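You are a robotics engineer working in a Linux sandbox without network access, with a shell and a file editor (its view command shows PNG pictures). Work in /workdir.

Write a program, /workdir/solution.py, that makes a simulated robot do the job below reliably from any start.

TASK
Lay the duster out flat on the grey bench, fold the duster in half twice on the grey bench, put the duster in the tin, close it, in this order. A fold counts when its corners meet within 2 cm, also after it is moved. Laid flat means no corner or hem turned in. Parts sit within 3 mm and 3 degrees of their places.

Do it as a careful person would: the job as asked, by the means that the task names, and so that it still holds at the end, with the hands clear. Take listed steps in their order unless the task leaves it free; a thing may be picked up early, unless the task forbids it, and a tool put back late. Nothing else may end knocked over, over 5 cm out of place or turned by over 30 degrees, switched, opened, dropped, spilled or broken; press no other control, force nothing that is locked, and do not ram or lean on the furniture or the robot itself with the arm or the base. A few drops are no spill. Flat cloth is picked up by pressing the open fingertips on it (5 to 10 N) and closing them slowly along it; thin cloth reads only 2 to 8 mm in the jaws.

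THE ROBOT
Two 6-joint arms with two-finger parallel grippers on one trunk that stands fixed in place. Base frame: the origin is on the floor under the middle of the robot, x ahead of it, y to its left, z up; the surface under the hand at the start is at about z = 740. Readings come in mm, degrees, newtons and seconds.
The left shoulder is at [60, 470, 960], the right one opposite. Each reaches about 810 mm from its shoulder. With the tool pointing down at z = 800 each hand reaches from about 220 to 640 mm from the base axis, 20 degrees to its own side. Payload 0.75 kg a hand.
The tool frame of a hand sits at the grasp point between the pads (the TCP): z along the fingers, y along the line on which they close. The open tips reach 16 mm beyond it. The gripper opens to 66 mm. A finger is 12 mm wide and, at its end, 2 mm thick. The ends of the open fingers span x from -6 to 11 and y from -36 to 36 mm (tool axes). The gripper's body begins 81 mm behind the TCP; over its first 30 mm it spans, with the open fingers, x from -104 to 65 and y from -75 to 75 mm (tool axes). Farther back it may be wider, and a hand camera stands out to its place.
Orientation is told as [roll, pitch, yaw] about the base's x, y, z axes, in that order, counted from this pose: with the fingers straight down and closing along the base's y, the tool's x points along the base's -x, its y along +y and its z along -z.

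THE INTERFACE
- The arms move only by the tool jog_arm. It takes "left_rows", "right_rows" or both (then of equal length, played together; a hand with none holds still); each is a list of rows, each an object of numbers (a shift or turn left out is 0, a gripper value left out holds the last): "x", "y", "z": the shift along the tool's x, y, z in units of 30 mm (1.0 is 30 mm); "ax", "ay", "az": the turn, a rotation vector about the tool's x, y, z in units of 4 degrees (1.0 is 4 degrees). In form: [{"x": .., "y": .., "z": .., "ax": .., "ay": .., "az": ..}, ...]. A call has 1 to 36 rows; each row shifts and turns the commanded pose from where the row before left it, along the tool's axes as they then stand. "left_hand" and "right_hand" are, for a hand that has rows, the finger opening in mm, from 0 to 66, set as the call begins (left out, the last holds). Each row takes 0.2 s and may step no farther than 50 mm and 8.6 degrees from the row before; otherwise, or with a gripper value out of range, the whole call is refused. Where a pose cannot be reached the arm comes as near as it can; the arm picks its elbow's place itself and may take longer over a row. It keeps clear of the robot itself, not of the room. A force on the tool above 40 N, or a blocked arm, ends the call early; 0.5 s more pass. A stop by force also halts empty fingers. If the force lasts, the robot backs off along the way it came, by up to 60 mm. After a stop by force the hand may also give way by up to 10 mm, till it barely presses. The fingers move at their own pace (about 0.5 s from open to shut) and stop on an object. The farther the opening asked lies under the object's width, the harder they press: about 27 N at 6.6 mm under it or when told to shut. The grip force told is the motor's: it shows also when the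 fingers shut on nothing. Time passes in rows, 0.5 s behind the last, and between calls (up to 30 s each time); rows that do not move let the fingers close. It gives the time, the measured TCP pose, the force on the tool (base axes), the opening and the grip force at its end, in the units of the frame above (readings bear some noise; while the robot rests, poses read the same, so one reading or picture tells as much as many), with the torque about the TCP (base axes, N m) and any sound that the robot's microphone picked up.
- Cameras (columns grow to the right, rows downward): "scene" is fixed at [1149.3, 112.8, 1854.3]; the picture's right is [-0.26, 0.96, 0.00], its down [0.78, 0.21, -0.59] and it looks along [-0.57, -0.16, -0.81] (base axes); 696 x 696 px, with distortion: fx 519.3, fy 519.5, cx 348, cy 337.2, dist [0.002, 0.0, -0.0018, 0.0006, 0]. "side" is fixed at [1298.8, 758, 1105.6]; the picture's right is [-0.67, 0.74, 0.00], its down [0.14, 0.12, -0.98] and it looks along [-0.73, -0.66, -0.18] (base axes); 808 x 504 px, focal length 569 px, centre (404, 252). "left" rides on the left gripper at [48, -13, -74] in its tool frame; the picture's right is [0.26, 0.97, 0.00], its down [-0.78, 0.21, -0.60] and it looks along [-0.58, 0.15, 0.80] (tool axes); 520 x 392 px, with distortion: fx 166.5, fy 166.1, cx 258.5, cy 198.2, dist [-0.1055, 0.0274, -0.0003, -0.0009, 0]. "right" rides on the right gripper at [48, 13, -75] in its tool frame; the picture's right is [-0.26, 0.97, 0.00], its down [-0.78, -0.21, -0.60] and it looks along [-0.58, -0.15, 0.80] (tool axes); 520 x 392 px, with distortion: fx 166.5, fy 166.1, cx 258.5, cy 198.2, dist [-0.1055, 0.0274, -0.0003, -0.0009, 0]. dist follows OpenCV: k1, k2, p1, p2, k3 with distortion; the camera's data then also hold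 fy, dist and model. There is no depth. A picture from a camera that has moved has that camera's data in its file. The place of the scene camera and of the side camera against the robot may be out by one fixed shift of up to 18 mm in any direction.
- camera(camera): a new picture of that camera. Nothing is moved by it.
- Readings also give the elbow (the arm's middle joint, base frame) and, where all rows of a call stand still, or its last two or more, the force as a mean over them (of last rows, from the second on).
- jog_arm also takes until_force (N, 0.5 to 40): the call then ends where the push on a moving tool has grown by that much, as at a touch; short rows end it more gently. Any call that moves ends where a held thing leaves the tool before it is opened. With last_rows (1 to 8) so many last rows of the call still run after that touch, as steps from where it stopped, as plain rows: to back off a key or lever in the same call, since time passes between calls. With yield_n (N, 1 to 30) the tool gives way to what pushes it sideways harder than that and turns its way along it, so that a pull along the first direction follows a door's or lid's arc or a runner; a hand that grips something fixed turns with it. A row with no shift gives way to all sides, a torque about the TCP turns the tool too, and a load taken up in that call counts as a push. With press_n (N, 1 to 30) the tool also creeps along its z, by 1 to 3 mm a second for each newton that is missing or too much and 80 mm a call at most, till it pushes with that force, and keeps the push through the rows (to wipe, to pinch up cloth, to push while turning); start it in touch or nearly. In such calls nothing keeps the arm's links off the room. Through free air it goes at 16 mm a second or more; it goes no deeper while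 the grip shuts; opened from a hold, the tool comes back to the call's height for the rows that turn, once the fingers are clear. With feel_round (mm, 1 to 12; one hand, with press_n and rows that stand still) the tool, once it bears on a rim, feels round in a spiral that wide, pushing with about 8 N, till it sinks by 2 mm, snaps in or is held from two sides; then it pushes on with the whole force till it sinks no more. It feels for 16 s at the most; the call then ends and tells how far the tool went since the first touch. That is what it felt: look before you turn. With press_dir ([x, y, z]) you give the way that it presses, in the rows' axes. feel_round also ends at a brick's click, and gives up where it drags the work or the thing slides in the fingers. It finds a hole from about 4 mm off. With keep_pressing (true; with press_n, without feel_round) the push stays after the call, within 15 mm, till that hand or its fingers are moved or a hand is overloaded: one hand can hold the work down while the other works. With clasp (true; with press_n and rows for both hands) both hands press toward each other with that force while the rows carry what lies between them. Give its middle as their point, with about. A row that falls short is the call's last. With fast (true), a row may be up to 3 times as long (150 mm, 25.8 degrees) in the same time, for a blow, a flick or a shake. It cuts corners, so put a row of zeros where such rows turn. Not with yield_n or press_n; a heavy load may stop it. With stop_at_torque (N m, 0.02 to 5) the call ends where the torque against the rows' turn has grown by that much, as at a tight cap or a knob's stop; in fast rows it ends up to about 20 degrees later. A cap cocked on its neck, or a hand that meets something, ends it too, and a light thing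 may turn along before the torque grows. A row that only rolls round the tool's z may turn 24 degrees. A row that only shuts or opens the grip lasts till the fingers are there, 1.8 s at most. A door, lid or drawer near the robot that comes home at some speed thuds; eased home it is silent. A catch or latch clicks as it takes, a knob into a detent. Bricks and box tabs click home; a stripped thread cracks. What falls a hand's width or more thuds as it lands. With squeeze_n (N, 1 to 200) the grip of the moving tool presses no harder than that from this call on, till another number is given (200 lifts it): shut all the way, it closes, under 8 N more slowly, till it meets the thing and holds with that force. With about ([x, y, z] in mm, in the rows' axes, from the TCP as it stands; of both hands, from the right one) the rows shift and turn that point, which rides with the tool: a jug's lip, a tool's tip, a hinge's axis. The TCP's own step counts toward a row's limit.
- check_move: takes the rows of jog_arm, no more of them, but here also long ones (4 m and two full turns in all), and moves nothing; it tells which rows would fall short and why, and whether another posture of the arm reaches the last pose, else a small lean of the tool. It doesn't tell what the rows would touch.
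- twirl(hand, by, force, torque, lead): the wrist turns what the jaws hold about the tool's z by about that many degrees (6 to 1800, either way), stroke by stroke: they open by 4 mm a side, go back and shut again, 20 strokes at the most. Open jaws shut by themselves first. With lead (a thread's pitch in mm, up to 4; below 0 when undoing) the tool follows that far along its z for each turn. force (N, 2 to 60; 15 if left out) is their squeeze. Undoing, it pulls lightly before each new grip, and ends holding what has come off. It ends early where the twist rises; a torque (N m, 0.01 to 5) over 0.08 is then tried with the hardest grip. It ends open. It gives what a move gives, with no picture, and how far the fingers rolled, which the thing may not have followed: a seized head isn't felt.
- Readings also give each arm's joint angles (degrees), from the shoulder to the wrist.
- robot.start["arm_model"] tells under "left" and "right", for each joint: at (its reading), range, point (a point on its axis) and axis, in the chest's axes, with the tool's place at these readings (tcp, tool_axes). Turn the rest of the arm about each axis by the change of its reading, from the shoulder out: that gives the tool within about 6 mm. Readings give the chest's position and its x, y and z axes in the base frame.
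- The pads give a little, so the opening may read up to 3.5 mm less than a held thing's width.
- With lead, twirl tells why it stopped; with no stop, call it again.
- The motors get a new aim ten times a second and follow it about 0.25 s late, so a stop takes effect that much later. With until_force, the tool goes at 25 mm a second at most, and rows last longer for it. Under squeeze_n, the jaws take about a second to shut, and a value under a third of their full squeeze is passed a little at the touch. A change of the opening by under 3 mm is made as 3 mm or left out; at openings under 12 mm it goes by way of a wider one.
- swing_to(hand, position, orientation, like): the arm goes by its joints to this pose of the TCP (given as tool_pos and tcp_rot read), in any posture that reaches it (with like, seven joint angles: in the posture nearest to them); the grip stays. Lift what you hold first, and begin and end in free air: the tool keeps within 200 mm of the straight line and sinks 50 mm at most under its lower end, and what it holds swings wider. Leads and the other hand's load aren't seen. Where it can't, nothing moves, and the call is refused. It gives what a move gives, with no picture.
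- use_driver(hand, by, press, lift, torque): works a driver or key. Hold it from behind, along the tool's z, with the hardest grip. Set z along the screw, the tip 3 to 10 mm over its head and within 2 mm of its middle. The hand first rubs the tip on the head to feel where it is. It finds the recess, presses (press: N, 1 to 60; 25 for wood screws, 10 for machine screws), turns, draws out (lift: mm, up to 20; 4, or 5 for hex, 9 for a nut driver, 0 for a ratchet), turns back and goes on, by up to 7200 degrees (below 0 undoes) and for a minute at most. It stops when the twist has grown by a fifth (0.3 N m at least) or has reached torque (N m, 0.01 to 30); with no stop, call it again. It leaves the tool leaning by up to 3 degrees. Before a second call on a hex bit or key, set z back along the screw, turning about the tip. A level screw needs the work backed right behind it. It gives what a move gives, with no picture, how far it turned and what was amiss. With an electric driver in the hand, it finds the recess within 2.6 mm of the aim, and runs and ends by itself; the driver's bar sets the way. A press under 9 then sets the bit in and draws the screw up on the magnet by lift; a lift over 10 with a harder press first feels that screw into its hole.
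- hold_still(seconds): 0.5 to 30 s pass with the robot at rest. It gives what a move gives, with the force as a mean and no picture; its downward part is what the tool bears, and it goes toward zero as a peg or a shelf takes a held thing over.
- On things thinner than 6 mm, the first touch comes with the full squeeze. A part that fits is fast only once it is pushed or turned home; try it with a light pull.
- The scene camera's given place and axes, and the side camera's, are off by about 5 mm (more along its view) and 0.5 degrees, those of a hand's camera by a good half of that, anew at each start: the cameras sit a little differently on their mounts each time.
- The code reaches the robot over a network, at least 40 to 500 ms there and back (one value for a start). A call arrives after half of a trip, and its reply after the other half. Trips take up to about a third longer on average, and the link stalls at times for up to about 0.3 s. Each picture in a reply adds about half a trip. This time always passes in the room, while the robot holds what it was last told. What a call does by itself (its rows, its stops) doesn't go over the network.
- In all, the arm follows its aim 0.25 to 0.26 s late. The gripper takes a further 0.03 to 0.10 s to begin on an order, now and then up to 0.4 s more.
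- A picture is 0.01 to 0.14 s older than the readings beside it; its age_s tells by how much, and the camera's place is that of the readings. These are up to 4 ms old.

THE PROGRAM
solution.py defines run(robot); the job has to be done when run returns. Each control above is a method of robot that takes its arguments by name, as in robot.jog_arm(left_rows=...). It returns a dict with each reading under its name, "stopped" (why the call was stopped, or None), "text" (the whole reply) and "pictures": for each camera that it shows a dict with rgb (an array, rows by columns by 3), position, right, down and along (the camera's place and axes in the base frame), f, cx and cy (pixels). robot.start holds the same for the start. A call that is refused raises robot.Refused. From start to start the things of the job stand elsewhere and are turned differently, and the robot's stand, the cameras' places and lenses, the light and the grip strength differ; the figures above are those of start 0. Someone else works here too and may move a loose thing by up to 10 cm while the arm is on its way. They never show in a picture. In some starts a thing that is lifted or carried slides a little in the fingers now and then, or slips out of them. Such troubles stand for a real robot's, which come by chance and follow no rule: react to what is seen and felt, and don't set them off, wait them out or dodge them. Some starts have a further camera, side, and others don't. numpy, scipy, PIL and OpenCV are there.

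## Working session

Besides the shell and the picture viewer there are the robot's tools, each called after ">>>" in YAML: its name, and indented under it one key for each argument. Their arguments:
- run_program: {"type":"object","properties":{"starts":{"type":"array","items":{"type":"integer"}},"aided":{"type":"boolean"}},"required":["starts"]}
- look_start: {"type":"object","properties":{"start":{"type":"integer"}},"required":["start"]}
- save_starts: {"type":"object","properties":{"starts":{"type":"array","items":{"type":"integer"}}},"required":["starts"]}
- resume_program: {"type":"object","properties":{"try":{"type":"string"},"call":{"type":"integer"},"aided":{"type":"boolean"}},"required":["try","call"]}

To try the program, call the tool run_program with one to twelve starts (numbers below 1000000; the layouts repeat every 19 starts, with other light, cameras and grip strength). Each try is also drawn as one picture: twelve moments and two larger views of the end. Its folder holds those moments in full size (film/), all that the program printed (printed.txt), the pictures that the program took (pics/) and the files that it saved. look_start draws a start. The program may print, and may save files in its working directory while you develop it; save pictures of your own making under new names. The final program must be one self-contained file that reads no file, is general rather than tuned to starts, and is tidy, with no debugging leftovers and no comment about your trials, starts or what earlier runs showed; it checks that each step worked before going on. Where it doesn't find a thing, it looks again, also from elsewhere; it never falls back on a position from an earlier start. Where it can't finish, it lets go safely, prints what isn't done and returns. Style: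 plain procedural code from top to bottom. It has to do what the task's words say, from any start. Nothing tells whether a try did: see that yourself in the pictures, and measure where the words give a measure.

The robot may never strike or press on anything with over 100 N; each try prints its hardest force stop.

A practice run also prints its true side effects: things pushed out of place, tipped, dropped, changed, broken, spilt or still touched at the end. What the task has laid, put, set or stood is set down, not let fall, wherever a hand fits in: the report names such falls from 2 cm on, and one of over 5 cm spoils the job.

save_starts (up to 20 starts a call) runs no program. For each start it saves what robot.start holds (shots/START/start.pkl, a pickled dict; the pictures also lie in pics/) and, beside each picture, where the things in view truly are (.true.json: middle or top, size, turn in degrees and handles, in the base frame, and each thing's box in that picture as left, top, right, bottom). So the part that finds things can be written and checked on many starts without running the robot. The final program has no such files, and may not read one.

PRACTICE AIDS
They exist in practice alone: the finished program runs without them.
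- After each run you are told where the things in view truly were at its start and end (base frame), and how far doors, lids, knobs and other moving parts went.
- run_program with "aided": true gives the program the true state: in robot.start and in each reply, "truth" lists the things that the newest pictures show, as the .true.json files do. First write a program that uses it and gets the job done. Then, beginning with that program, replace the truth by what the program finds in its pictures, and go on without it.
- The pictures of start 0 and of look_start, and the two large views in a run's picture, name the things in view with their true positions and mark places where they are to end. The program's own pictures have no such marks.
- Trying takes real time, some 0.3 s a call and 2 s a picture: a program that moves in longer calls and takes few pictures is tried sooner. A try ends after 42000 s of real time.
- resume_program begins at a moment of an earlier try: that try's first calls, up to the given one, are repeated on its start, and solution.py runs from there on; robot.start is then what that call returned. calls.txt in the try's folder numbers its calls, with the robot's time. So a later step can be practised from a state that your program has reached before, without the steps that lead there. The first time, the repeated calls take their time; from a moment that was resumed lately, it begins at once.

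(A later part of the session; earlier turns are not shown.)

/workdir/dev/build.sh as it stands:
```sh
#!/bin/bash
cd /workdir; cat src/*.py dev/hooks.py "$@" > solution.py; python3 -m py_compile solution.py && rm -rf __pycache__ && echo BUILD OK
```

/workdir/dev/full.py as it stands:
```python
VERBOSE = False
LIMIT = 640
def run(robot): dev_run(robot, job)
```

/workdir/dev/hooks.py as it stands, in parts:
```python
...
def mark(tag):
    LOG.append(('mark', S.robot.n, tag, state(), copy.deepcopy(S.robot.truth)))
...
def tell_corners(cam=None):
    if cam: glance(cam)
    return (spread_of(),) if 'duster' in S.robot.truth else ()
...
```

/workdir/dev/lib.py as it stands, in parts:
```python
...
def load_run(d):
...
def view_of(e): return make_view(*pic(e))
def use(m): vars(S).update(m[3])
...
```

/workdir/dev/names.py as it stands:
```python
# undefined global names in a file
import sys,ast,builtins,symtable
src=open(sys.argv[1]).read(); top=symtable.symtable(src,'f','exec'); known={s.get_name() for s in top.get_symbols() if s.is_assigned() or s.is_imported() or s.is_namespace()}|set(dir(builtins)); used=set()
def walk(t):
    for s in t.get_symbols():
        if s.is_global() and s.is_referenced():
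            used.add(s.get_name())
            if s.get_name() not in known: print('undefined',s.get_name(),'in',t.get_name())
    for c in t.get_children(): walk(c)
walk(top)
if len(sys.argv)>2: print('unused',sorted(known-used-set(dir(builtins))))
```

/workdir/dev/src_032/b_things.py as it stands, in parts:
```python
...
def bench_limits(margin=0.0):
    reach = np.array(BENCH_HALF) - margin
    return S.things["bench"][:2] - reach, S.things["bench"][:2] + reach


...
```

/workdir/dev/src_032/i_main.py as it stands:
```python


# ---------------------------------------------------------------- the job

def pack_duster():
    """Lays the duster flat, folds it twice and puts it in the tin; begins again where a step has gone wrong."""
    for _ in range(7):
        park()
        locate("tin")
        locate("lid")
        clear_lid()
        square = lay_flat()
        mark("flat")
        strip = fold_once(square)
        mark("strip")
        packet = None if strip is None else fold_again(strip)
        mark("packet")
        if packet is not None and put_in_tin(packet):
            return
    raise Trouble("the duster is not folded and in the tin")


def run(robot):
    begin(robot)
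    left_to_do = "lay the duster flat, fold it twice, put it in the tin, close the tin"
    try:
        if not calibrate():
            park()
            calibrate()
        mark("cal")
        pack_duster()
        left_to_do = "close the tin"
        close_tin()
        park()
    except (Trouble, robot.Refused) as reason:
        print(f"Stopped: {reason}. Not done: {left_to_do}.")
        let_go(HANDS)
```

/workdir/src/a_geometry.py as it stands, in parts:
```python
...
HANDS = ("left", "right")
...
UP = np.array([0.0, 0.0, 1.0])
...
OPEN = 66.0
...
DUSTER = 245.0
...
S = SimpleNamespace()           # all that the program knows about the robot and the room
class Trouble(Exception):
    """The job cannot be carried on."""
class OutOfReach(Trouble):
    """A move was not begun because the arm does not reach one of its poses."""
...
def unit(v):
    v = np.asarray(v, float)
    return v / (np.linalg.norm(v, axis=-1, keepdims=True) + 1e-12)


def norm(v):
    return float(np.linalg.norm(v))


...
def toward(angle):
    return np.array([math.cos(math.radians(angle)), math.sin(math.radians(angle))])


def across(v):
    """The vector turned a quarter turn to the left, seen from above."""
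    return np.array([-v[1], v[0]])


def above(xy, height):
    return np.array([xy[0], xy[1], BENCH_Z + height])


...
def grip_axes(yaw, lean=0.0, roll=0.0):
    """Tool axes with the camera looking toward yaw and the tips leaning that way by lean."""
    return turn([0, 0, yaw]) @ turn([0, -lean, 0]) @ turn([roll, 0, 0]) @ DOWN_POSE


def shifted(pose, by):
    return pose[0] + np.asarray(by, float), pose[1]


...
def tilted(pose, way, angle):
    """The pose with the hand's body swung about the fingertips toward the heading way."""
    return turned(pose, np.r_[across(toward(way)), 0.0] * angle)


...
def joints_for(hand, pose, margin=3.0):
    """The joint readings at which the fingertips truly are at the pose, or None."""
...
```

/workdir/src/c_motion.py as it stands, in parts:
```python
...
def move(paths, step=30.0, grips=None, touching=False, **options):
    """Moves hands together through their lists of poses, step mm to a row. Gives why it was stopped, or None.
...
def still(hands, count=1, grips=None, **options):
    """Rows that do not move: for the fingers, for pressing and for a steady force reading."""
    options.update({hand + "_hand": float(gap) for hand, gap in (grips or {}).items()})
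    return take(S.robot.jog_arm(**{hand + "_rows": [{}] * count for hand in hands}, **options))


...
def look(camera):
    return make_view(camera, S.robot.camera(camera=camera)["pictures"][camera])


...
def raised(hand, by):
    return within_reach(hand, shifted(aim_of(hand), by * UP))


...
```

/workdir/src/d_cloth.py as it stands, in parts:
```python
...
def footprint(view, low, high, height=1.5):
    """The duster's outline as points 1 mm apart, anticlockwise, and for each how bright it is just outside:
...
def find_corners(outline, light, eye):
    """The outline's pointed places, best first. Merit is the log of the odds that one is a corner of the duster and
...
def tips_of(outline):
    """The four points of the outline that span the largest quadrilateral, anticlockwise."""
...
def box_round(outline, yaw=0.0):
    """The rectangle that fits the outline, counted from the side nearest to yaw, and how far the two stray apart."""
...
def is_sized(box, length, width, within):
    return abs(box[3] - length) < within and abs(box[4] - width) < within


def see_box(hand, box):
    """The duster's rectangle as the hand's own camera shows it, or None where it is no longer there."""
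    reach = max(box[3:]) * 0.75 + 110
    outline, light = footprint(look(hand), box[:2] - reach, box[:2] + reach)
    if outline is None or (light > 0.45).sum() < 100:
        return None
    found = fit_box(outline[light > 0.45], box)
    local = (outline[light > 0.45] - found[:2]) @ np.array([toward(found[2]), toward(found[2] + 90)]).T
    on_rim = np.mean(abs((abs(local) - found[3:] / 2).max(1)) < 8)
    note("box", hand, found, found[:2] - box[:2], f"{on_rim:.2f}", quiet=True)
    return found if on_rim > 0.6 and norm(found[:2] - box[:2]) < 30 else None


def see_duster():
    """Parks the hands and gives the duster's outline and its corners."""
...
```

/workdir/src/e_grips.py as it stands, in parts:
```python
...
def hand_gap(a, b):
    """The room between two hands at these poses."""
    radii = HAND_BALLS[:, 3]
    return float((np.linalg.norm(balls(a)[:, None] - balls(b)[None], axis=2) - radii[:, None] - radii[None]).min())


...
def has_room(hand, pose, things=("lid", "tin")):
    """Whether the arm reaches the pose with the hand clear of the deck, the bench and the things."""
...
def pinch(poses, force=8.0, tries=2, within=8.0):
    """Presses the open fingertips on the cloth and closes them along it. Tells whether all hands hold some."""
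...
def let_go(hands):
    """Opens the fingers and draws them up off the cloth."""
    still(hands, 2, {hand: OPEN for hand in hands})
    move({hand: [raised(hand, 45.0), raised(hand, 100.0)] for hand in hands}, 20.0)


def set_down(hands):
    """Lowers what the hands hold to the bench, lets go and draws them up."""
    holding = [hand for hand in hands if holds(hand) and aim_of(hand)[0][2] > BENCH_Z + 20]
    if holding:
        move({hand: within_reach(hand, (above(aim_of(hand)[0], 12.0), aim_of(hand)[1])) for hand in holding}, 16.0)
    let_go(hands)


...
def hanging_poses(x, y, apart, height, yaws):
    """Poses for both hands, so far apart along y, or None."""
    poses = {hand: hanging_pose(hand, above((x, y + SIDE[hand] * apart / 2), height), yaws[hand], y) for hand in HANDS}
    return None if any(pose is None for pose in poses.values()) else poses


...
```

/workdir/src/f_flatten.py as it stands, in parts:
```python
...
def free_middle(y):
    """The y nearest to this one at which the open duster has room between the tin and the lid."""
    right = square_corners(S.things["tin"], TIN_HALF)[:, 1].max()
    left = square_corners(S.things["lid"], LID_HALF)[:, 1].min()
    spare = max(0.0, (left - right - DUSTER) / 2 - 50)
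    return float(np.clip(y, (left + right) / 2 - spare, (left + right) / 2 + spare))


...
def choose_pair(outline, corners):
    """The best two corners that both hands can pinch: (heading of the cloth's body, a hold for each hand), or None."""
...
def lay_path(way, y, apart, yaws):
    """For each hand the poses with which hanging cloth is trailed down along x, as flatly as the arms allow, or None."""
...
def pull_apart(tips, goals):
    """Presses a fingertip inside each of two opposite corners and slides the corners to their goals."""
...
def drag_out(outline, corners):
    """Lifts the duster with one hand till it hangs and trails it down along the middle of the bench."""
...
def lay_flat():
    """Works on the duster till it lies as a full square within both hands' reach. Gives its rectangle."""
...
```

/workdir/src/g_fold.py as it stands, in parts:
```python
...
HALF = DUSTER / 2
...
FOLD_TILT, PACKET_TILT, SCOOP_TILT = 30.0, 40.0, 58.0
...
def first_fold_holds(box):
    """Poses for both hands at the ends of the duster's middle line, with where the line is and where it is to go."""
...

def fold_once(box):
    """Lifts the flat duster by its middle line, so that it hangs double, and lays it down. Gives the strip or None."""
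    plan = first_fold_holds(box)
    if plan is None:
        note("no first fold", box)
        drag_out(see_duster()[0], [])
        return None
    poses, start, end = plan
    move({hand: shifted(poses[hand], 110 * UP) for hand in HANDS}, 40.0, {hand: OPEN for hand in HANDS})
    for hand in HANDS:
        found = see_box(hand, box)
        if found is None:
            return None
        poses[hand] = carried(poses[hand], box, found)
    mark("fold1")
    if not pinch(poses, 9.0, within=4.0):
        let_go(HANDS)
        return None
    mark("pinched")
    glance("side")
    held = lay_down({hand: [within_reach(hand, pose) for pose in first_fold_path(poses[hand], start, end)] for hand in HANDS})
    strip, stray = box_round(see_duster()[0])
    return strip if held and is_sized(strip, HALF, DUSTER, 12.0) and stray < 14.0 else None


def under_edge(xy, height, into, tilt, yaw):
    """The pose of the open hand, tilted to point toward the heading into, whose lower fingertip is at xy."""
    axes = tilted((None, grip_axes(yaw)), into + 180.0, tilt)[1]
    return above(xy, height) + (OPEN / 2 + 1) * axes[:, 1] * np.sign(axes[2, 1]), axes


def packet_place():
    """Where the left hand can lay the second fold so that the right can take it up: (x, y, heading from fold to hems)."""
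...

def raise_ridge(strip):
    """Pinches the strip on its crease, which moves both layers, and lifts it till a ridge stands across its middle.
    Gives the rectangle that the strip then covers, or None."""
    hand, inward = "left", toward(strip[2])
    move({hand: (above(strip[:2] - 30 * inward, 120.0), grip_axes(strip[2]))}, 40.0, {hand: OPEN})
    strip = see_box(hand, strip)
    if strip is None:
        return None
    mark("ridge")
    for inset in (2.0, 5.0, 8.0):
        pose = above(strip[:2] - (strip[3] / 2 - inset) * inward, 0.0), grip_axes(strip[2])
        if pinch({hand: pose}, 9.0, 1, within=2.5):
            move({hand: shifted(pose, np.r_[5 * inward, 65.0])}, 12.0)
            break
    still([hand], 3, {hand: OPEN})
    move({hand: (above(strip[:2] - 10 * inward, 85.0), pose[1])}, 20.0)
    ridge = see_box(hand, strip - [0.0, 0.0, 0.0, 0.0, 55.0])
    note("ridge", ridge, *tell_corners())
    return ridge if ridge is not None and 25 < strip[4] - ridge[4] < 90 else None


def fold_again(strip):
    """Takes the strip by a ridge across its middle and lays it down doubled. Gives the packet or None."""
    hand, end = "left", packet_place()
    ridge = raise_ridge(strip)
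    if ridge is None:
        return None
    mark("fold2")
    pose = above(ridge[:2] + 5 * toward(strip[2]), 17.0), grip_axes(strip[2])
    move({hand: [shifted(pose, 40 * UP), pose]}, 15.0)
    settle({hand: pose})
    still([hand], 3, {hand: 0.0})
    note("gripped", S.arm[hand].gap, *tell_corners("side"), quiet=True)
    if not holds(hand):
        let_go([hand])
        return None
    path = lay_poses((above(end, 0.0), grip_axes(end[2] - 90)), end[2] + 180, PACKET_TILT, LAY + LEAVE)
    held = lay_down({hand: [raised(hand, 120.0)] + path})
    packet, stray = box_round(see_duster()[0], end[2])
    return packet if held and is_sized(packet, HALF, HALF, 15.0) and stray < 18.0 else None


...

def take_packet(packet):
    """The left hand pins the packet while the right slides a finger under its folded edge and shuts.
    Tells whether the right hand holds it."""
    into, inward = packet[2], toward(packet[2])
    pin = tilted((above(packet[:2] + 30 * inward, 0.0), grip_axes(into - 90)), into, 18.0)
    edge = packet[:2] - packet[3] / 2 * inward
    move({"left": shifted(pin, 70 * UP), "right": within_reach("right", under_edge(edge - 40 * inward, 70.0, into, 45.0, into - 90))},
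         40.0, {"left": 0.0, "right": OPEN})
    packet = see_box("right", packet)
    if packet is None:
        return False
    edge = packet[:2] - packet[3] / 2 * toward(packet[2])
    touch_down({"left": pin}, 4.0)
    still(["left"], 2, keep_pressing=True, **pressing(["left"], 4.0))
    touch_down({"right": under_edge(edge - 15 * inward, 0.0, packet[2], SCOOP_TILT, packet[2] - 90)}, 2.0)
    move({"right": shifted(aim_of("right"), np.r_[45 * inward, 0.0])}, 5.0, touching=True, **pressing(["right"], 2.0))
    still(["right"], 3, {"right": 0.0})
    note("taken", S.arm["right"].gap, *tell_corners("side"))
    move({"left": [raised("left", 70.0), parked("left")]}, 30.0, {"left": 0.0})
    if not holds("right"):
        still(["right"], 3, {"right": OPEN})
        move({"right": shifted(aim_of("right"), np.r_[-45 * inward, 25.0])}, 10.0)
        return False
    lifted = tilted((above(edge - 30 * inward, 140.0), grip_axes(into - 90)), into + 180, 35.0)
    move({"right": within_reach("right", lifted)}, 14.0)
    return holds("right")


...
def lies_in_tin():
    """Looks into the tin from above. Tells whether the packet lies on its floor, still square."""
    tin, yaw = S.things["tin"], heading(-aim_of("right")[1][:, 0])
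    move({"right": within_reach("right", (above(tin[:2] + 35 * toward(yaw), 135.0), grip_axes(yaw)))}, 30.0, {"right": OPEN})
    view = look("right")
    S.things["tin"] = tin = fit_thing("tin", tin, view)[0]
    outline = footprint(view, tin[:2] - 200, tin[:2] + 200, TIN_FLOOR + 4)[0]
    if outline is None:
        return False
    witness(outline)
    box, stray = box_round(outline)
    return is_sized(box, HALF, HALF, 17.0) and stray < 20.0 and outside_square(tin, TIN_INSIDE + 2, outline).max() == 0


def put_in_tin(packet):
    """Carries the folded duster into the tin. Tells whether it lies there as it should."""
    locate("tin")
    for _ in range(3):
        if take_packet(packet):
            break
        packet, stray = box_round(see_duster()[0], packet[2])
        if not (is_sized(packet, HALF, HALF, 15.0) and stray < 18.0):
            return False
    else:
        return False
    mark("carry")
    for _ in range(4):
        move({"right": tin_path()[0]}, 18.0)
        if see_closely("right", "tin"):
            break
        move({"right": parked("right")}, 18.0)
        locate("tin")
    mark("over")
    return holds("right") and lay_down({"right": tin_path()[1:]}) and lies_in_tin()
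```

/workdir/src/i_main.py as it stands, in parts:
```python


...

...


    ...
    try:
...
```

```bash
cd /workdir && python3 - <<'EOF'
p='src/g_fold.py'; s=open(p).read()
s=s.replace('''    plan = first_fold_holds(box)
    if plan is None:
        note("no first fold", box)
        drag_out(see_duster()[0], [])
        return None
    poses, start, end = plan
''','''    poses, start, end = first_fold_holds(box)
''')
s=s.replace('''def fold_once(box):''','''def see_strip():
    """The rectangle of the duster folded once, or None where it does not lie so."""
    strip, stray = box_round(see_duster()[0])
    return strip if is_sized(strip, HALF - 3, DUSTER - 6, 10.0) and stray < 20.0 else None


def fold_once(box):''')
s=s.replace('''    strip, stray = box_round(see_duster()[0])
    return strip if held and is_sized(strip, HALF, DUSTER, 12.0) and stray < 14.0 else None
''','''    return see_strip() if held else None
''')
s=s.replace('found = see_box(hand, box)','found = see_box(look(hand), box)')
s=s.replace('packet = see_box("right", packet)','packet = see_box(look("right"), packet)')
a=s.index('def raise_ridge'); b=s.index('    mark("fold2")')
s=s[:a]+'''def raise_ridge(strip):
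    """Pinches the strip on its crease, which moves both layers, and lifts and draws it till a ridge stands right across
    its middle. Gives the rectangle that the strip then covers, or None."""
    hand, inward = "left", toward(strip[2])
    move({hand: (above(strip[:2] - 30 * inward, 120.0), grip_axes(strip[2]))}, 40.0, {hand: OPEN})
    strip = see_box(look(hand), strip)
    if strip is None:
        return None
    mark("ridge")
    for inset in (2.0, 5.0, 8.0):
        pose = above(strip[:2] - (strip[3] / 2 - inset) * inward, 0.0), grip_axes(strip[2])
        if pinch({hand: pose}, 9.0, 1, within=2.5):
            move({hand: [shifted(pose, np.r_[-15 * inward, 45.0]), shifted(pose, np.r_[-35 * inward, 60.0])]}, 10.0)
            break
    still([hand], 3, {hand: OPEN})
    guess = strip - np.r_[40 * inward, 0.0, 0.0, 62.0]
    move({hand: [raised(hand, 25.0), (above(guess[:2], 90.0), pose[1])]}, 20.0)
    view = look(hand)
    ridge, outline = see_box(view, guess, 0.45), footprint(view, guess[:2] - 200, guess[:2] + 200)[0]
    if ridge is None:
        return None
    longest = np.ptp(outline @ across(toward(ridge[2])))
    note("ridge", ridge, longest, *tell_corners("side"))
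    return ridge if 150 < ridge[4] < 192 and longest < 215 else None


def straighten_strip():
    """Draws the two ends of the crease apart. Gives the strip or None."""
    tips = tips_of(see_duster()[0])
    ends = tips[np.argsort(tips[:, 0])[:2]] + [7.0, 0.0]
    middle = np.array([max(ends[:, 0].mean(), 325.0), ends[:, 1].mean()])
    pull_apart(ends, middle + np.outer([1.0, -1.0], (HALF + 3) * unit(ends[0] - ends[1])))
    return see_strip()


def see_packet(into):
    """The rectangle of the duster folded twice, or None where it does not lie so."""
    packet, stray = box_round(see_duster()[0], into)
    return packet if is_sized(packet, HALF - 3, HALF - 3, 13.0) and stray < 18.0 else None


def fold_again(strip):
    """Takes the strip by a ridge across its middle and lays it down doubled. Gives the packet or None."""
    hand, end = "left", packet_place()
    for _ in range(4):
        ridge = raise_ridge(strip)
        if ridge is not None:
            break
        strip = straighten_strip()
        if strip is None:
            return None
    else:
        return None
'''+s[b:]
s=s.replace('''    packet, stray = box_round(see_duster()[0], end[2])
    return packet if held and is_sized(packet, HALF, HALF, 15.0) and stray < 18.0 else None
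''','''    return see_packet(end[2]) if held else None
''')
s=s.replace('''def take_packet(packet):''','''def pin_pose(packet):
    """A pose in which the left hand's fingertips hold the packet down and leave room for the right hand."""
    into = packet[2]
    scoop = under_edge(packet[:2] - (packet[3] / 2 - 30) * toward(into), 0.0, into, SCOOP_TILT, into - 90)
    for tilt, way, yaw in itertools.product((18.0, 10.0, 0.0), (0.0, -40.0, -70.0), (-90.0, -120.0, -60.0)):
        pose = tilted((above(packet[:2] + 30 * toward(into), 0.0), grip_axes(into + yaw)), into + way, tilt)
        if hand_gap(pose, scoop) > 0 and all(has_room("left", shifted(pose, rise * UP)) for rise in (-10.0, 70.0)):
            return pose
    raise OutOfReach("the left hand cannot pin the packet")


def take_packet(packet):''')
s=s.replace('''    into, inward = packet[2], toward(packet[2])
    pin = tilted((above(packet[:2] + 30 * inward, 0.0), grip_axes(into - 90)), into, 18.0)
''','''    into, inward, pin = packet[2], toward(packet[2]), pin_pose(packet)
''')
s=s.replace('''    return is_sized(box, HALF, HALF, 17.0) and stray < 20.0 and''','''    return is_sized(box, HALF + 4, HALF + 4, 25.0) and stray < 26.0 and''')
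s=s.replace('''        packet, stray = box_round(see_duster()[0], packet[2])
        if not (is_sized(packet, HALF, HALF, 15.0) and stray < 18.0):
            return False
''','''        packet = see_packet(packet[2])
        if packet is None:
            return False
''')
open(p,'w').write(s)
p='src/d_cloth.py'; s=open(p).read()
s=s.replace('''def see_box(hand, box):
    """The duster's rectangle as the hand's own camera shows it, or None where it is no longer there."""''','''def see_box(view, box, least=0.6):
    """The duster's rectangle as a hand's own camera shows it, or None where too little of its outline lies on one."""''')
s=s.replace('footprint(look(hand), box','footprint(view, box').replace('note("box", hand,','note("box", view.name,').replace('on_rim > 0.6','on_rim > least')
open(p,'w').write(s)
p='src/i_main.py'; s=open(p).read()
a=s.index('        square = lay_flat()'); b=s.index('    raise Trouble("the duster is not folded')
s=s[:a]+'''        square = lay_flat()
        mark("flat")
        try:
            strip = fold_once(square)
            mark("strip")
            packet = None if strip is None else fold_again(strip)
            mark("packet")
            if packet is not None and put_in_tin(packet):
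                return
        except OutOfReach as reason:
            note(reason)
        set_down(HANDS)
'''+s[b:]
s=s.replace('''Not done: {left_to_do}.")
        let_go(HANDS)''','''Not done: {left_to_do}.")
        set_down(HANDS)''')
open(p,'w').write(s)
EOF
cat > dev/t24.py <<'EOF'
exec(open('/workdir/dev/lib.py').read())
def note(*a,**k): pass
for st in (8,10,2,6):
    log=load_run(f'032_start{st}'); m=[e for e in log if e[0]=='mark' and e[2]=='packet'][-1]; use(m)
    c=[x for x in log if x[0]=='call' and x[1]<=m[1] and 'scene' in x[4]['pictures']][-1]; v=view_of(c)
    o,l=footprint(v,*bench_limits(-30.)); end=packet_place(); packet,stray=box_round(o,end[2]); p=pin_pose(packet); print(st,packet,stray,p[1][:,2]*57,joints_for('left',p))
n=ok=0; t0=time.time()
for st in range(12):
    log=load_run(f'032_start{st}')
    for m in [e for e in log if e[0]=='mark' and e[2]=='see'][::2]:
        use(m); c=[x for x in log if x[0]=='call' and x[1]<=m[1] and 'scene' in x[4]['pictures']][-1]; v=view_of(c)
        o,l=footprint(v,*bench_limits(-30.))
        if o is None: continue
        cs=find_corners(o,l,v.place)[:7]; pr=choose_pair(o,cs); n+=1; D=m[4]['duster']; C=np.array(D['own_corners'])[:,:2]+S.things['tin'][:2]-m[4]['tin']['centre'][:2]
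        if pr is None: print(st,m[1],D['lies_open'],None,end=' | '); continue
        body,g=pr; ap=norm((g['left'].pose[0]-g['right'].pose[0])[:2]); yaws={h:g[h].yaw for h in HANDS}; way=-toward(body)[0]
        hang=hanging_poses(370-70*way,free_middle(0),ap,252.,yaws); path=lay_path(way,free_middle(0),max(ap,215),yaws)
        dd=[np.linalg.norm(C-g[h].corner.place,axis=1) for h in HANDS]
        print(st,m[1],D['lies_open'],*[f'{d.argmin()}/{d.min():.0f}' for d in dd],'' if hang else 'NOHANG', f"{path['left'][0][0][0]:.0f}>{path['left'][-1][0][0]:.0f}" if path else 'NOPATH',end=' | ')
    print()
print((time.time()-t0)/n)
EOF
python3 dev/t24.py
```

```text
8 [278.9 173.5 117.7 129.9 121.7] 14.491531660139481 [ -3.7 -17.2 -54.2] [ 42.2  22.4 131.5  43.1  21.7  28.9]
10 [294.2 153.2 113.4 126.4 115.9] 11.080106389125442 [ -5.  -16.9 -54.2] [ 41.4  25.4 124.5  39.1  27.5  29.8]
2 [288.6 169.8 105.1 115.7 112.7] 14.491107163333915 [  4.6 -17.  -54.2] [ 44.5  21.9 133.   43.3  14.3  17. ]
6 [288.2 149.9 111.9 126.7 116. ] 11.168898024847278 [  6.6 -16.3 -54.2] [ 47.5  23.  130.3  33.6  16.7  41.7]
0 46 0.34 0/35 2/5  225>500 | 0 105 0.62 3/7 2/6  225>500 | 0 147 0.86 0/14 1/5  545>285 | 0 172 0.87 0/10 1/5  545>285 | 0 206 0.92 3/8 2/4  225>500 | 0 225 0.93 3/8 2/4  225>500 | 0 249 0.34 3/31 1/62  225>500 | 0 306 0.51 2/19 1/62  225>500 | 0 358 0.88 2/6 1/7  225>500 | 
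1 37 0.33 0/9 2/2  225>500 | 1 96 0.33 0/38 2/27  545>285 | 1 151 0.54 1/6 2/20  545>285 | 1 207 0.46 0/50 3/8  225>500 | 1 258 0.77 0/4 3/4  225>500 | 1 304 0.37 1/5 3/76  225>500 | 
2 37 0.43 0/5 3/7  225>500 | 2 93 0.85 0/10 3/4  225>500 | 2 126 0.96 1/11 2/5  545>285 | 2 146 1.0 1/11 2/5  545>285 | 2 207 0.28 0/3 3/171  545>285 | 
3 37 0.43 0/3 2/42  225>500 | 3 71 0.71 0/11 1/7  545>285 | 3 111 0.89 3/7 2/2  225>500 | 3 136 0.91 3/6 2/3  225>500 | 3 171 0.93 3/7 2/3  225>500 | 3 201 0.88 3/6 2/3  225>500 | 3 221 0.89 3/6 2/3  225>500 | 3 255 0.54 0/7 1/56  545>285 | 3 287 0.42 3/92 1/51  225>500 | 3 337 0.28 3/17 0/68  225>500 | 3 388 0.47 1/29 0/4  545>285 | 
4 37 0.35 0/27 3/7  225>500 | 4 104 0.83 0/4 1/18  545>285 | 4 152 0.99 3/11 2/8  225>500 | 4 195 0.41 3/11 2/8  225>500 | 4 245 0.44 0/11 1/29  225>500 | 4 309 0.33 0/21 2/9  225>500 | 4 362 0.59 1/26 2/6  545>285 | 
5 39 0.31 0/9 2/2  225>500 | 5 52 0.31 0/9 2/3  225>500 | 5 65 0.31 0/9 2/3  225>500 | 5 108 0.44 1/29 2/24  225>500 | 5 169 0.46 1/48 2/38  225>500 | 5 215 0.2 0/18 3/106  545>285 | 5 246 0.26 0/20 3/2  225>500 | 5 303 0.49 2/6 3/2  225>500 | 5 342 0.54 0/17 2/8  545>285 | 
6 37 0.33 3/10 2/3  225>500 | 6 107 0.96 3/11 0/20  545>285 | 6 172 0.95 0/15 1/9  545>285 | 6 190 0.95 0/14 1/9  545>285 | 6 207 0.95 0/15 1/9  545>285 | 6 244 0.34 0/35 1/12  545>285 | 6 292 1.0 0/20 1/9  545>285 | 6 331 0.51 3/11 2/6  225>500 | 6 387 0.28 0/646 0/525  545>285 | 
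7 39 0.42 0/6 3/3  225>500 | 7 82 1.0 1/5 2/2  545>285 | 7 108 0.51 1/3 2/2  225>500 | 7 154 0.75 1/6 2/3  545>285 | 7 201 0.78 0/2 3/22  225>500 | 7 259 0.46 0/7 3/5  545>285 | 7 297 0.99 1/5 2/1  225>500 | 7 338 0.97 1/8 2/6  225>500 | 
8 39 0.41 0/11 3/7  225>500 | 8 78 0.79 0/8 1/2  545>285 | 8 130 0.9 3/9 2/7  225>500 | 8 160 1.0 0/8 1/3  545>285 | 8 189 0.5 0/7 1/2  225>500 | 8 227 0.85 0/9 1/5  545>285 | 8 247 1.0 0/9 1/5  545>285 | 8 287 0.49 0/7 1/4  225>500 | 
9 39 0.36 0/44 3/47  225>500 | 9 73 0.28 1/87 2/1  225>500 | 9 123 0.58 1/80 3/21  225>500 | 9 174 0.88 0/8 3/8  225>500 | 9 212 0.28 2/74 3/37  545>285 | 9 250 0.41 1/34 0/8  545>285 | 9 315 0.4 1/31 3/29  225>500 | 9 366 0.33 0/58 2/79  545>285 | 
10 37 0.38 3/12 2/58  225>500 | 10 98 0.83 3/5 2/11  225>500 | 10 117 0.96 0/16 1/7  545>285 | 10 163 1.0 0/9 1/6  545>285 | 10 217 0.28 1/6 2/177  545>285 | 
11 38 0.38 3/8 2/7  225>500 | 11 92 0.73 3/18 2/7  225>500 | 11 154 0.76 2/17 1/16  225>500 | 11 175 0.29 3/24 0/24  225>500 | 11 211 0.3 3/22 0/17  225>500 | 11 235 0.18 0/32 1/9  225>500 | 11 280 0.28 1/56 2/99  225>500 | 11 344 0.41 1/34 0/7  545>285 | 
0.510666726737894
```

```bash
cd /workdir && dev/build.sh dev/full.py && python3 dev/names.py solution.py x
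```

```text
BUILD OK
unused ['layout', 'rect_of', 'restore']
```

>>> run_program:
  starts: [0,1,3,5,9,12,13,14,15,16,17,18]
  aided: true

```text
start 0: the program ran to its end; ended at 641 s after 428 calls; force stops 0; side effects: lens cloth is still touched; picture: runs/035_start0/film.png
truly, at the start (base frame, mm): duster middle [447.0, -36.0, 756.0], its own corners [[350.0, 13.0, 746.0], [440.0, -22.0, 741.0], [552.0, -108.0, 741.0], [541.0, -14.0, 741.0]], 34% lying open; grey bench top [530.0, -40.0, 740.0], turned -90.0 degrees; box top [499.0, -421.0, 744.0], turned 51.0 degrees; tin middle [499.0, -421.0, 762.0], turned 51.0 degrees; blue lid middle [447.0, 228.0, 757.0], turned -44.0 degrees
truly, at the end (base frame, mm): duster middle [437.0, -1.0, 742.0], its own corners [[543.0, 122.0, 748.0], [345.0, 117.0, 741.0], [366.0, -122.0, 741.0], [563.0, -118.0, 741.0]], 91% lying open; grey bench top [530.0, -40.0, 740.0], turned -90.0 degrees; box top [499.0, -421.0, 744.0], turned 51.0 degrees; tin middle [499.0, -421.0, 762.0], turned 51.0 degrees; blue lid middle [412.0, 430.0, 757.0], turned 0.0 degrees; etch cell leaflet middle [739.0, 210.0, 508.0], turned -90.0 degrees; polishing holder leaflet middle [739.0, -290.0, 508.0], turned -90.0 degrees
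time limit
wall 4710

start 1: the program ran to its end; ended at 643 s after 370 calls; force stops 1, the hardest at 40 N; side effects: none; picture: runs/035_start1/film.png
truly, at the start (base frame, mm): duster middle [345.0, 72.0, 756.0], its own corners [[364.0, 211.0, 741.0], [345.0, 92.0, 741.0], [376.0, -70.0, 741.0], [310.0, 93.0, 775.0]], 33% lying open; grey bench top [480.0, 60.0, 740.0], turned -90.0 degrees; box top [355.0, -218.0, 744.0], turned -82.0 degrees; tin middle [355.0, -218.0, 762.0], turned -82.0 degrees; blue lid middle [442.0, 387.0, 757.0], turned -81.0 degrees
truly, at the end (base frame, mm): duster middle [450.0, 51.0, 742.0], its own corners [[324.0, 171.0, 741.0], [339.0, -68.0, 741.0], [545.0, -63.0, 741.0], [521.0, 174.0, 741.0]], 88% lying open; grey bench top [480.0, 60.0, 740.0], turned -90.0 degrees; box top [355.0, -218.0, 744.0], turned -82.0 degrees; tin middle [355.0, -218.0, 762.0], turned -82.0 degrees; blue lid middle [439.0, 428.0, 757.0], turned -90.0 degrees
time limit
wall 4832

start 3: the program ran to its end; ended at 640 s after 412 calls; force stops 0; side effects: none; picture: runs/035_start3/film.png
truly, at the start (base frame, mm): duster middle [409.0, 22.0, 753.0], its own corners [[375.0, 162.0, 746.0], [395.0, 51.0, 741.0], [488.0, -77.0, 741.0], [512.0, 35.0, 742.0]], 43% lying open; grey bench top [530.0, 60.0, 740.0], turned -90.0 degrees; box top [430.0, -221.0, 744.0], turned 4.0 degrees; tin middle [430.0, -221.0, 762.0], turned 4.0 degrees; blue lid middle [444.0, 279.0, 757.0], turned 154.0 degrees
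truly, at the end (base frame, mm): duster middle [436.0, 42.0, 741.0], its own corners [[551.0, 170.0, 741.0], [321.0, 139.0, 750.0], [351.0, -87.0, 741.0], [561.0, -73.0, 741.0]], 93% lying open; grey bench top [530.0, 60.0, 740.0], turned -90.0 degrees; box top [430.0, -221.0, 744.0], turned 4.0 degrees; tin middle [430.0, -221.0, 762.0], turned 4.0 degrees; blue lid middle [440.0, 430.0, 757.0], turned -179.0 degrees; polishing holder leaflet middle [739.0, -190.0, 508.0], turned -90.0 degrees; etch cell leaflet middle [739.0, 310.0, 508.0], turned -90.0 degrees
time limit
wall 5170

start 5: the program ran to its end; ended at 641 s after 368 calls; force stops 0; side effects: none; picture: runs/035_start5/film.png
truly, at the start (base frame, mm): duster middle [448.0, 43.0, 756.0], its own corners [[451.0, 182.0, 741.0], [457.0, 78.0, 741.0], [494.0, -96.0, 741.0], [403.0, 54.0, 765.0]], 31% lying open; grey bench top [580.0, 60.0, 740.0], turned -90.0 degrees; box top [511.0, -316.0, 744.0], turned 20.0 degrees; tin middle [511.0, -316.0, 762.0], turned 20.0 degrees; blue lid middle [586.0, 414.0, 757.0], turned 135.0 degrees
truly, at the end (base frame, mm): duster middle [371.0, -1.0, 742.0], its own corners [[253.0, 126.0, 741.0], [252.0, -121.0, 741.0], [495.0, -122.0, 741.0], [476.0, 109.0, 761.0]], 96% lying open; grey bench top [580.0, 60.0, 740.0], turned -90.0 degrees; box top [511.0, -316.0, 744.0], turned 20.0 degrees; tin middle [511.0, -316.0, 762.0], turned 20.0 degrees; blue lid middle [449.0, 430.0, 757.0], turned -179.0 degrees
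time limit
wall 5333

start 9: the program ran to its end; ended at 640 s after 423 calls; force stops 0; side effects: none; picture: runs/035_start9/film.png
truly, at the start (base frame, mm): duster middle [421.0, -62.0, 752.0], its own corners [[322.0, 0.0, 743.0], [413.0, -58.0, 740.0], [526.0, -152.0, 741.0], [513.0, -22.0, 741.0]], 36% lying open; grey bench top [530.0, -40.0, 740.0], turned -90.0 degrees; box top [374.0, -369.0, 744.0], turned -90.0 degrees; tin middle [374.0, -369.0, 762.0], turned -90.0 degrees; blue lid middle [424.0, 225.0, 757.0], turned 33.0 degrees
truly, at the end (base frame, mm): duster middle [441.0, 2.0, 741.0], its own corners [[562.0, -120.0, 741.0], [560.0, 128.0, 741.0], [355.0, 122.0, 741.0], [356.0, -121.0, 741.0]], 99% lying open; grey bench top [530.0, -40.0, 740.0], turned -90.0 degrees; box top [374.0, -369.0, 744.0], turned -90.0 degrees; tin middle [374.0, -369.0, 762.0], turned -90.0 degrees; blue lid middle [420.0, 431.0, 757.0], turned 1.0 degrees; polishing holder leaflet middle [739.0, -290.0, 508.0], turned -90.0 degrees
time limit
wall 5080

start 12: the program ran to its end; ended at 641 s after 404 calls; force stops 1, the hardest at 40 N; side effects: lens cloth is still touched; picture: runs/035_start12/film.png
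truly, at the start (base frame, mm): duster middle [359.0, -128.0, 753.0], its own corners [[325.0, 12.0, 746.0], [345.0, -99.0, 741.0], [438.0, -227.0, 741.0], [462.0, -115.0, 742.0]], 43% lying open; grey bench top [480.0, -90.0, 740.0], turned -90.0 degrees; box top [406.0, -460.0, 744.0], turned -22.0 degrees; tin middle [406.0, -460.0, 762.0], turned -22.0 degrees; blue lid middle [486.0, 170.0, 757.0], turned 112.0 degrees
truly, at the end (base frame, mm): duster middle [481.0, -18.0, 751.0], its own corners [[541.0, 141.0, 749.0], [399.0, 0.0, 758.0], [517.0, -123.0, 753.0], [416.0, -16.0, 774.0]], 38% lying open; grey bench top [480.0, -90.0, 740.0], turned -90.0 degrees; box top [406.0, -460.0, 744.0], turned -22.0 degrees; tin middle [406.0, -460.0, 762.0], turned -22.0 degrees; blue lid middle [446.0, 406.0, 757.0], turned 91.0 degrees; polishing holder leaflet middle [689.0, -340.0, 508.0], turned -90.0 degrees; etch cell leaflet middle [689.0, 160.0, 508.0], turned -90.0 degrees
time limit
wall 4854

start 13: the program ran to its end; ended at 641 s after 387 calls; force stops 1, the hardest at 40 N; side effects: none; picture: runs/035_start13/film.png
truly, at the start (base frame, mm): duster middle [273.0, -1.0, 755.0], its own corners [[196.0, 92.0, 754.0], [280.0, 30.0, 741.0], [334.0, -120.0, 741.0], [377.0, 8.0, 741.0]], 39% lying open; grey bench top [480.0, 10.0, 740.0], turned -90.0 degrees; box top [281.0, -322.0, 744.0], turned -177.0 degrees; tin middle [281.0, -322.0, 762.0], turned -177.0 degrees; blue lid middle [282.0, 264.0, 757.0], turned -85.0 degrees
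truly, at the end (base frame, mm): duster middle [398.0, 64.0, 750.0], its own corners [[403.0, 151.0, 741.0], [502.0, 16.0, 741.0], [393.0, 55.0, 741.0], [279.0, 126.0, 741.0]], 55% lying open; grey bench top [480.0, 10.0, 740.0], turned -90.0 degrees; box top [281.0, -322.0, 744.0], turned -177.0 degrees; tin middle [281.0, -322.0, 762.0], turned -177.0 degrees; blue lid middle [302.0, 429.0, 757.0], turned -89.0 degrees
time limit
wall 5306

start 14: the program ran to its end; ended at 642 s after 416 calls; force stops 0; side effects: lens cloth is still touched; picture: runs/035_start14/film.png
truly, at the start (base frame, mm): duster middle [443.0, -80.0, 755.0], its own corners [[370.0, 3.0, 751.0], [437.0, -61.0, 741.0], [536.0, -161.0, 741.0], [539.0, -86.0, 741.0]], 32% lying open; grey bench top [530.0, -40.0, 740.0], turned -90.0 degrees; box top [475.0, -399.0, 744.0], turned -165.0 degrees; tin middle [475.0, -399.0, 762.0], turned -165.0 degrees; blue lid middle [503.0, 197.0, 757.0], turned -12.0 degrees
truly, at the end (base frame, mm): duster middle [357.0, 16.0, 745.0], its own corners [[445.0, 148.0, 741.0], [442.0, -83.0, 741.0], [310.0, -95.0, 740.0], [276.0, 122.0, 741.0]], 74% lying open; grey bench top [530.0, -40.0, 740.0], turned -90.0 degrees; box top [475.0, -399.0, 744.0], turned -165.0 degrees; tin middle [475.0, -399.0, 762.0], turned -165.0 degrees; blue lid middle [447.0, 430.0, 757.0], turned 1.0 degrees
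time limit
wall 4790

start 15: the program ran to its end; ended at 647 s after 382 calls; force stops 0; side effects: lens cloth is still touched; picture: runs/035_start15/film.png
truly, at the start (base frame, mm): duster middle [343.0, -30.0, 754.0], its own corners [[306.0, 108.0, 741.0], [319.0, -13.0, 741.0], [423.0, -111.0, 741.0], [438.0, -21.0, 741.0]], 38% lying open; grey bench top [480.0, 10.0, 740.0], turned -90.0 degrees; box top [433.0, -280.0, 744.0], turned 96.0 degrees; tin middle [433.0, -280.0, 762.0], turned 96.0 degrees; blue lid middle [342.0, 263.0, 757.0], turned -39.0 degrees
truly, at the end (base frame, mm): duster middle [375.0, -7.0, 747.0], its own corners [[493.0, -92.0, 741.0], [456.0, 106.0, 745.0], [289.0, 111.0, 755.0], [289.0, -84.0, 750.0]], 76% lying open; grey bench top [480.0, 10.0, 740.0], turned -90.0 degrees; box top [433.0, -280.0, 744.0], turned 96.0 degrees; tin middle [433.0, -280.0, 762.0], turned 96.0 degrees; blue lid middle [342.0, 426.0, 757.0], turned 1.0 degrees
time limit
wall 4804

start 16: the program ran to its end; ended at 641 s after 399 calls; force stops 0; side effects: none; picture: runs/035_start16/film.png
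truly, at the start (base frame, mm): duster middle [359.0, -78.0, 753.0], its own corners [[325.0, 62.0, 746.0], [345.0, -49.0, 741.0], [438.0, -177.0, 741.0], [462.0, -65.0, 741.0]], 43% lying open; grey bench top [480.0, -40.0, 740.0], turned -90.0 degrees; box top [391.0, -371.0, 744.0], turned 133.0 degrees; tin middle [391.0, -371.0, 762.0], turned 133.0 degrees; blue lid middle [297.0, 186.0, 757.0], turned -141.0 degrees
truly, at the end (base frame, mm): duster middle [369.0, -13.0, 741.0], its own corners [[256.0, 118.0, 741.0], [496.0, 94.0, 745.0], [484.0, -144.0, 741.0], [272.0, -92.0, 741.0]], 99% lying open; grey bench top [480.0, -40.0, 740.0], turned -90.0 degrees; box top [391.0, -371.0, 744.0], turned 133.0 degrees; tin middle [391.0, -371.0, 762.0], turned 133.0 degrees; blue lid middle [300.0, 426.0, 757.0], turned -88.0 degrees; etch cell leaflet middle [689.0, 210.0, 508.0], turned -90.0 degrees; polishing holder leaflet middle [689.0, -290.0, 508.0], turned -90.0 degrees
time limit
wall 5140

start 17: the program ran to its end; ended at 642 s after 432 calls; force stops 0; side effects: lens cloth is still touched; picture: runs/035_start17/film.png
truly, at the start (base frame, mm): duster middle [425.0, 25.0, 755.0], its own corners [[331.0, 84.0, 743.0], [420.0, 42.0, 741.0], [519.0, -79.0, 741.0], [515.0, 62.0, 741.0]], 35% lying open; grey bench top [580.0, 60.0, 740.0], turned -90.0 degrees; box top [430.0, -285.0, 744.0], turned 156.0 degrees; tin middle [430.0, -285.0, 762.0], turned 156.0 degrees; blue lid middle [524.0, 327.0, 757.0], turned -71.0 degrees
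truly, at the end (base frame, mm): duster middle [297.0, -1.0, 906.0], its own corners [[292.0, -120.0, 794.0], [302.0, -121.0, 1001.0], [302.0, 117.0, 994.0], [287.0, 116.0, 796.0]], 12% lying open; grey bench top [580.0, 60.0, 740.0], turned -90.0 degrees; box top [430.0, -285.0, 744.0], turned 156.0 degrees; tin middle [430.0, -285.0, 762.0], turned 156.0 degrees; blue lid middle [451.0, 435.0, 757.0], turned -87.0 degrees
time limit
wall 4968

start 18: the program ran to its end; ended at 641 s after 413 calls; force stops 0; side effects: lens cloth is still touched; picture: runs/035_start18/film.png
truly, at the start (base frame, mm): duster middle [407.0, -94.0, 757.0], its own corners [[308.0, -36.0, 749.0], [399.0, -70.0, 740.0], [509.0, -174.0, 741.0], [492.0, -56.0, 741.0]], 33% lying open; grey bench top [480.0, -90.0, 740.0], turned -90.0 degrees; box top [519.0, -394.0, 744.0], turned 66.0 degrees; tin middle [519.0, -394.0, 762.0], turned 66.0 degrees; blue lid middle [382.0, 136.0, 757.0], turned 98.0 degrees
truly, at the end (base frame, mm): duster middle [462.0, -19.0, 747.0], its own corners [[559.0, 104.0, 741.0], [364.0, 17.0, 750.0], [485.0, -149.0, 741.0], [513.0, -131.0, 743.0]], 56% lying open; grey bench top [480.0, -90.0, 740.0], turned -90.0 degrees; box top [519.0, -394.0, 744.0], turned 66.0 degrees; tin middle [519.0, -394.0, 762.0], turned 66.0 degrees; blue lid middle [450.0, 407.0, 757.0], turned 90.0 degrees; etch cell leaflet middle [689.0, 160.0, 508.0], turned -90.0 degrees; polishing holder leaflet middle [689.0, -340.0, 508.0], turned -90.0 degrees
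time limit
wall 5174
```

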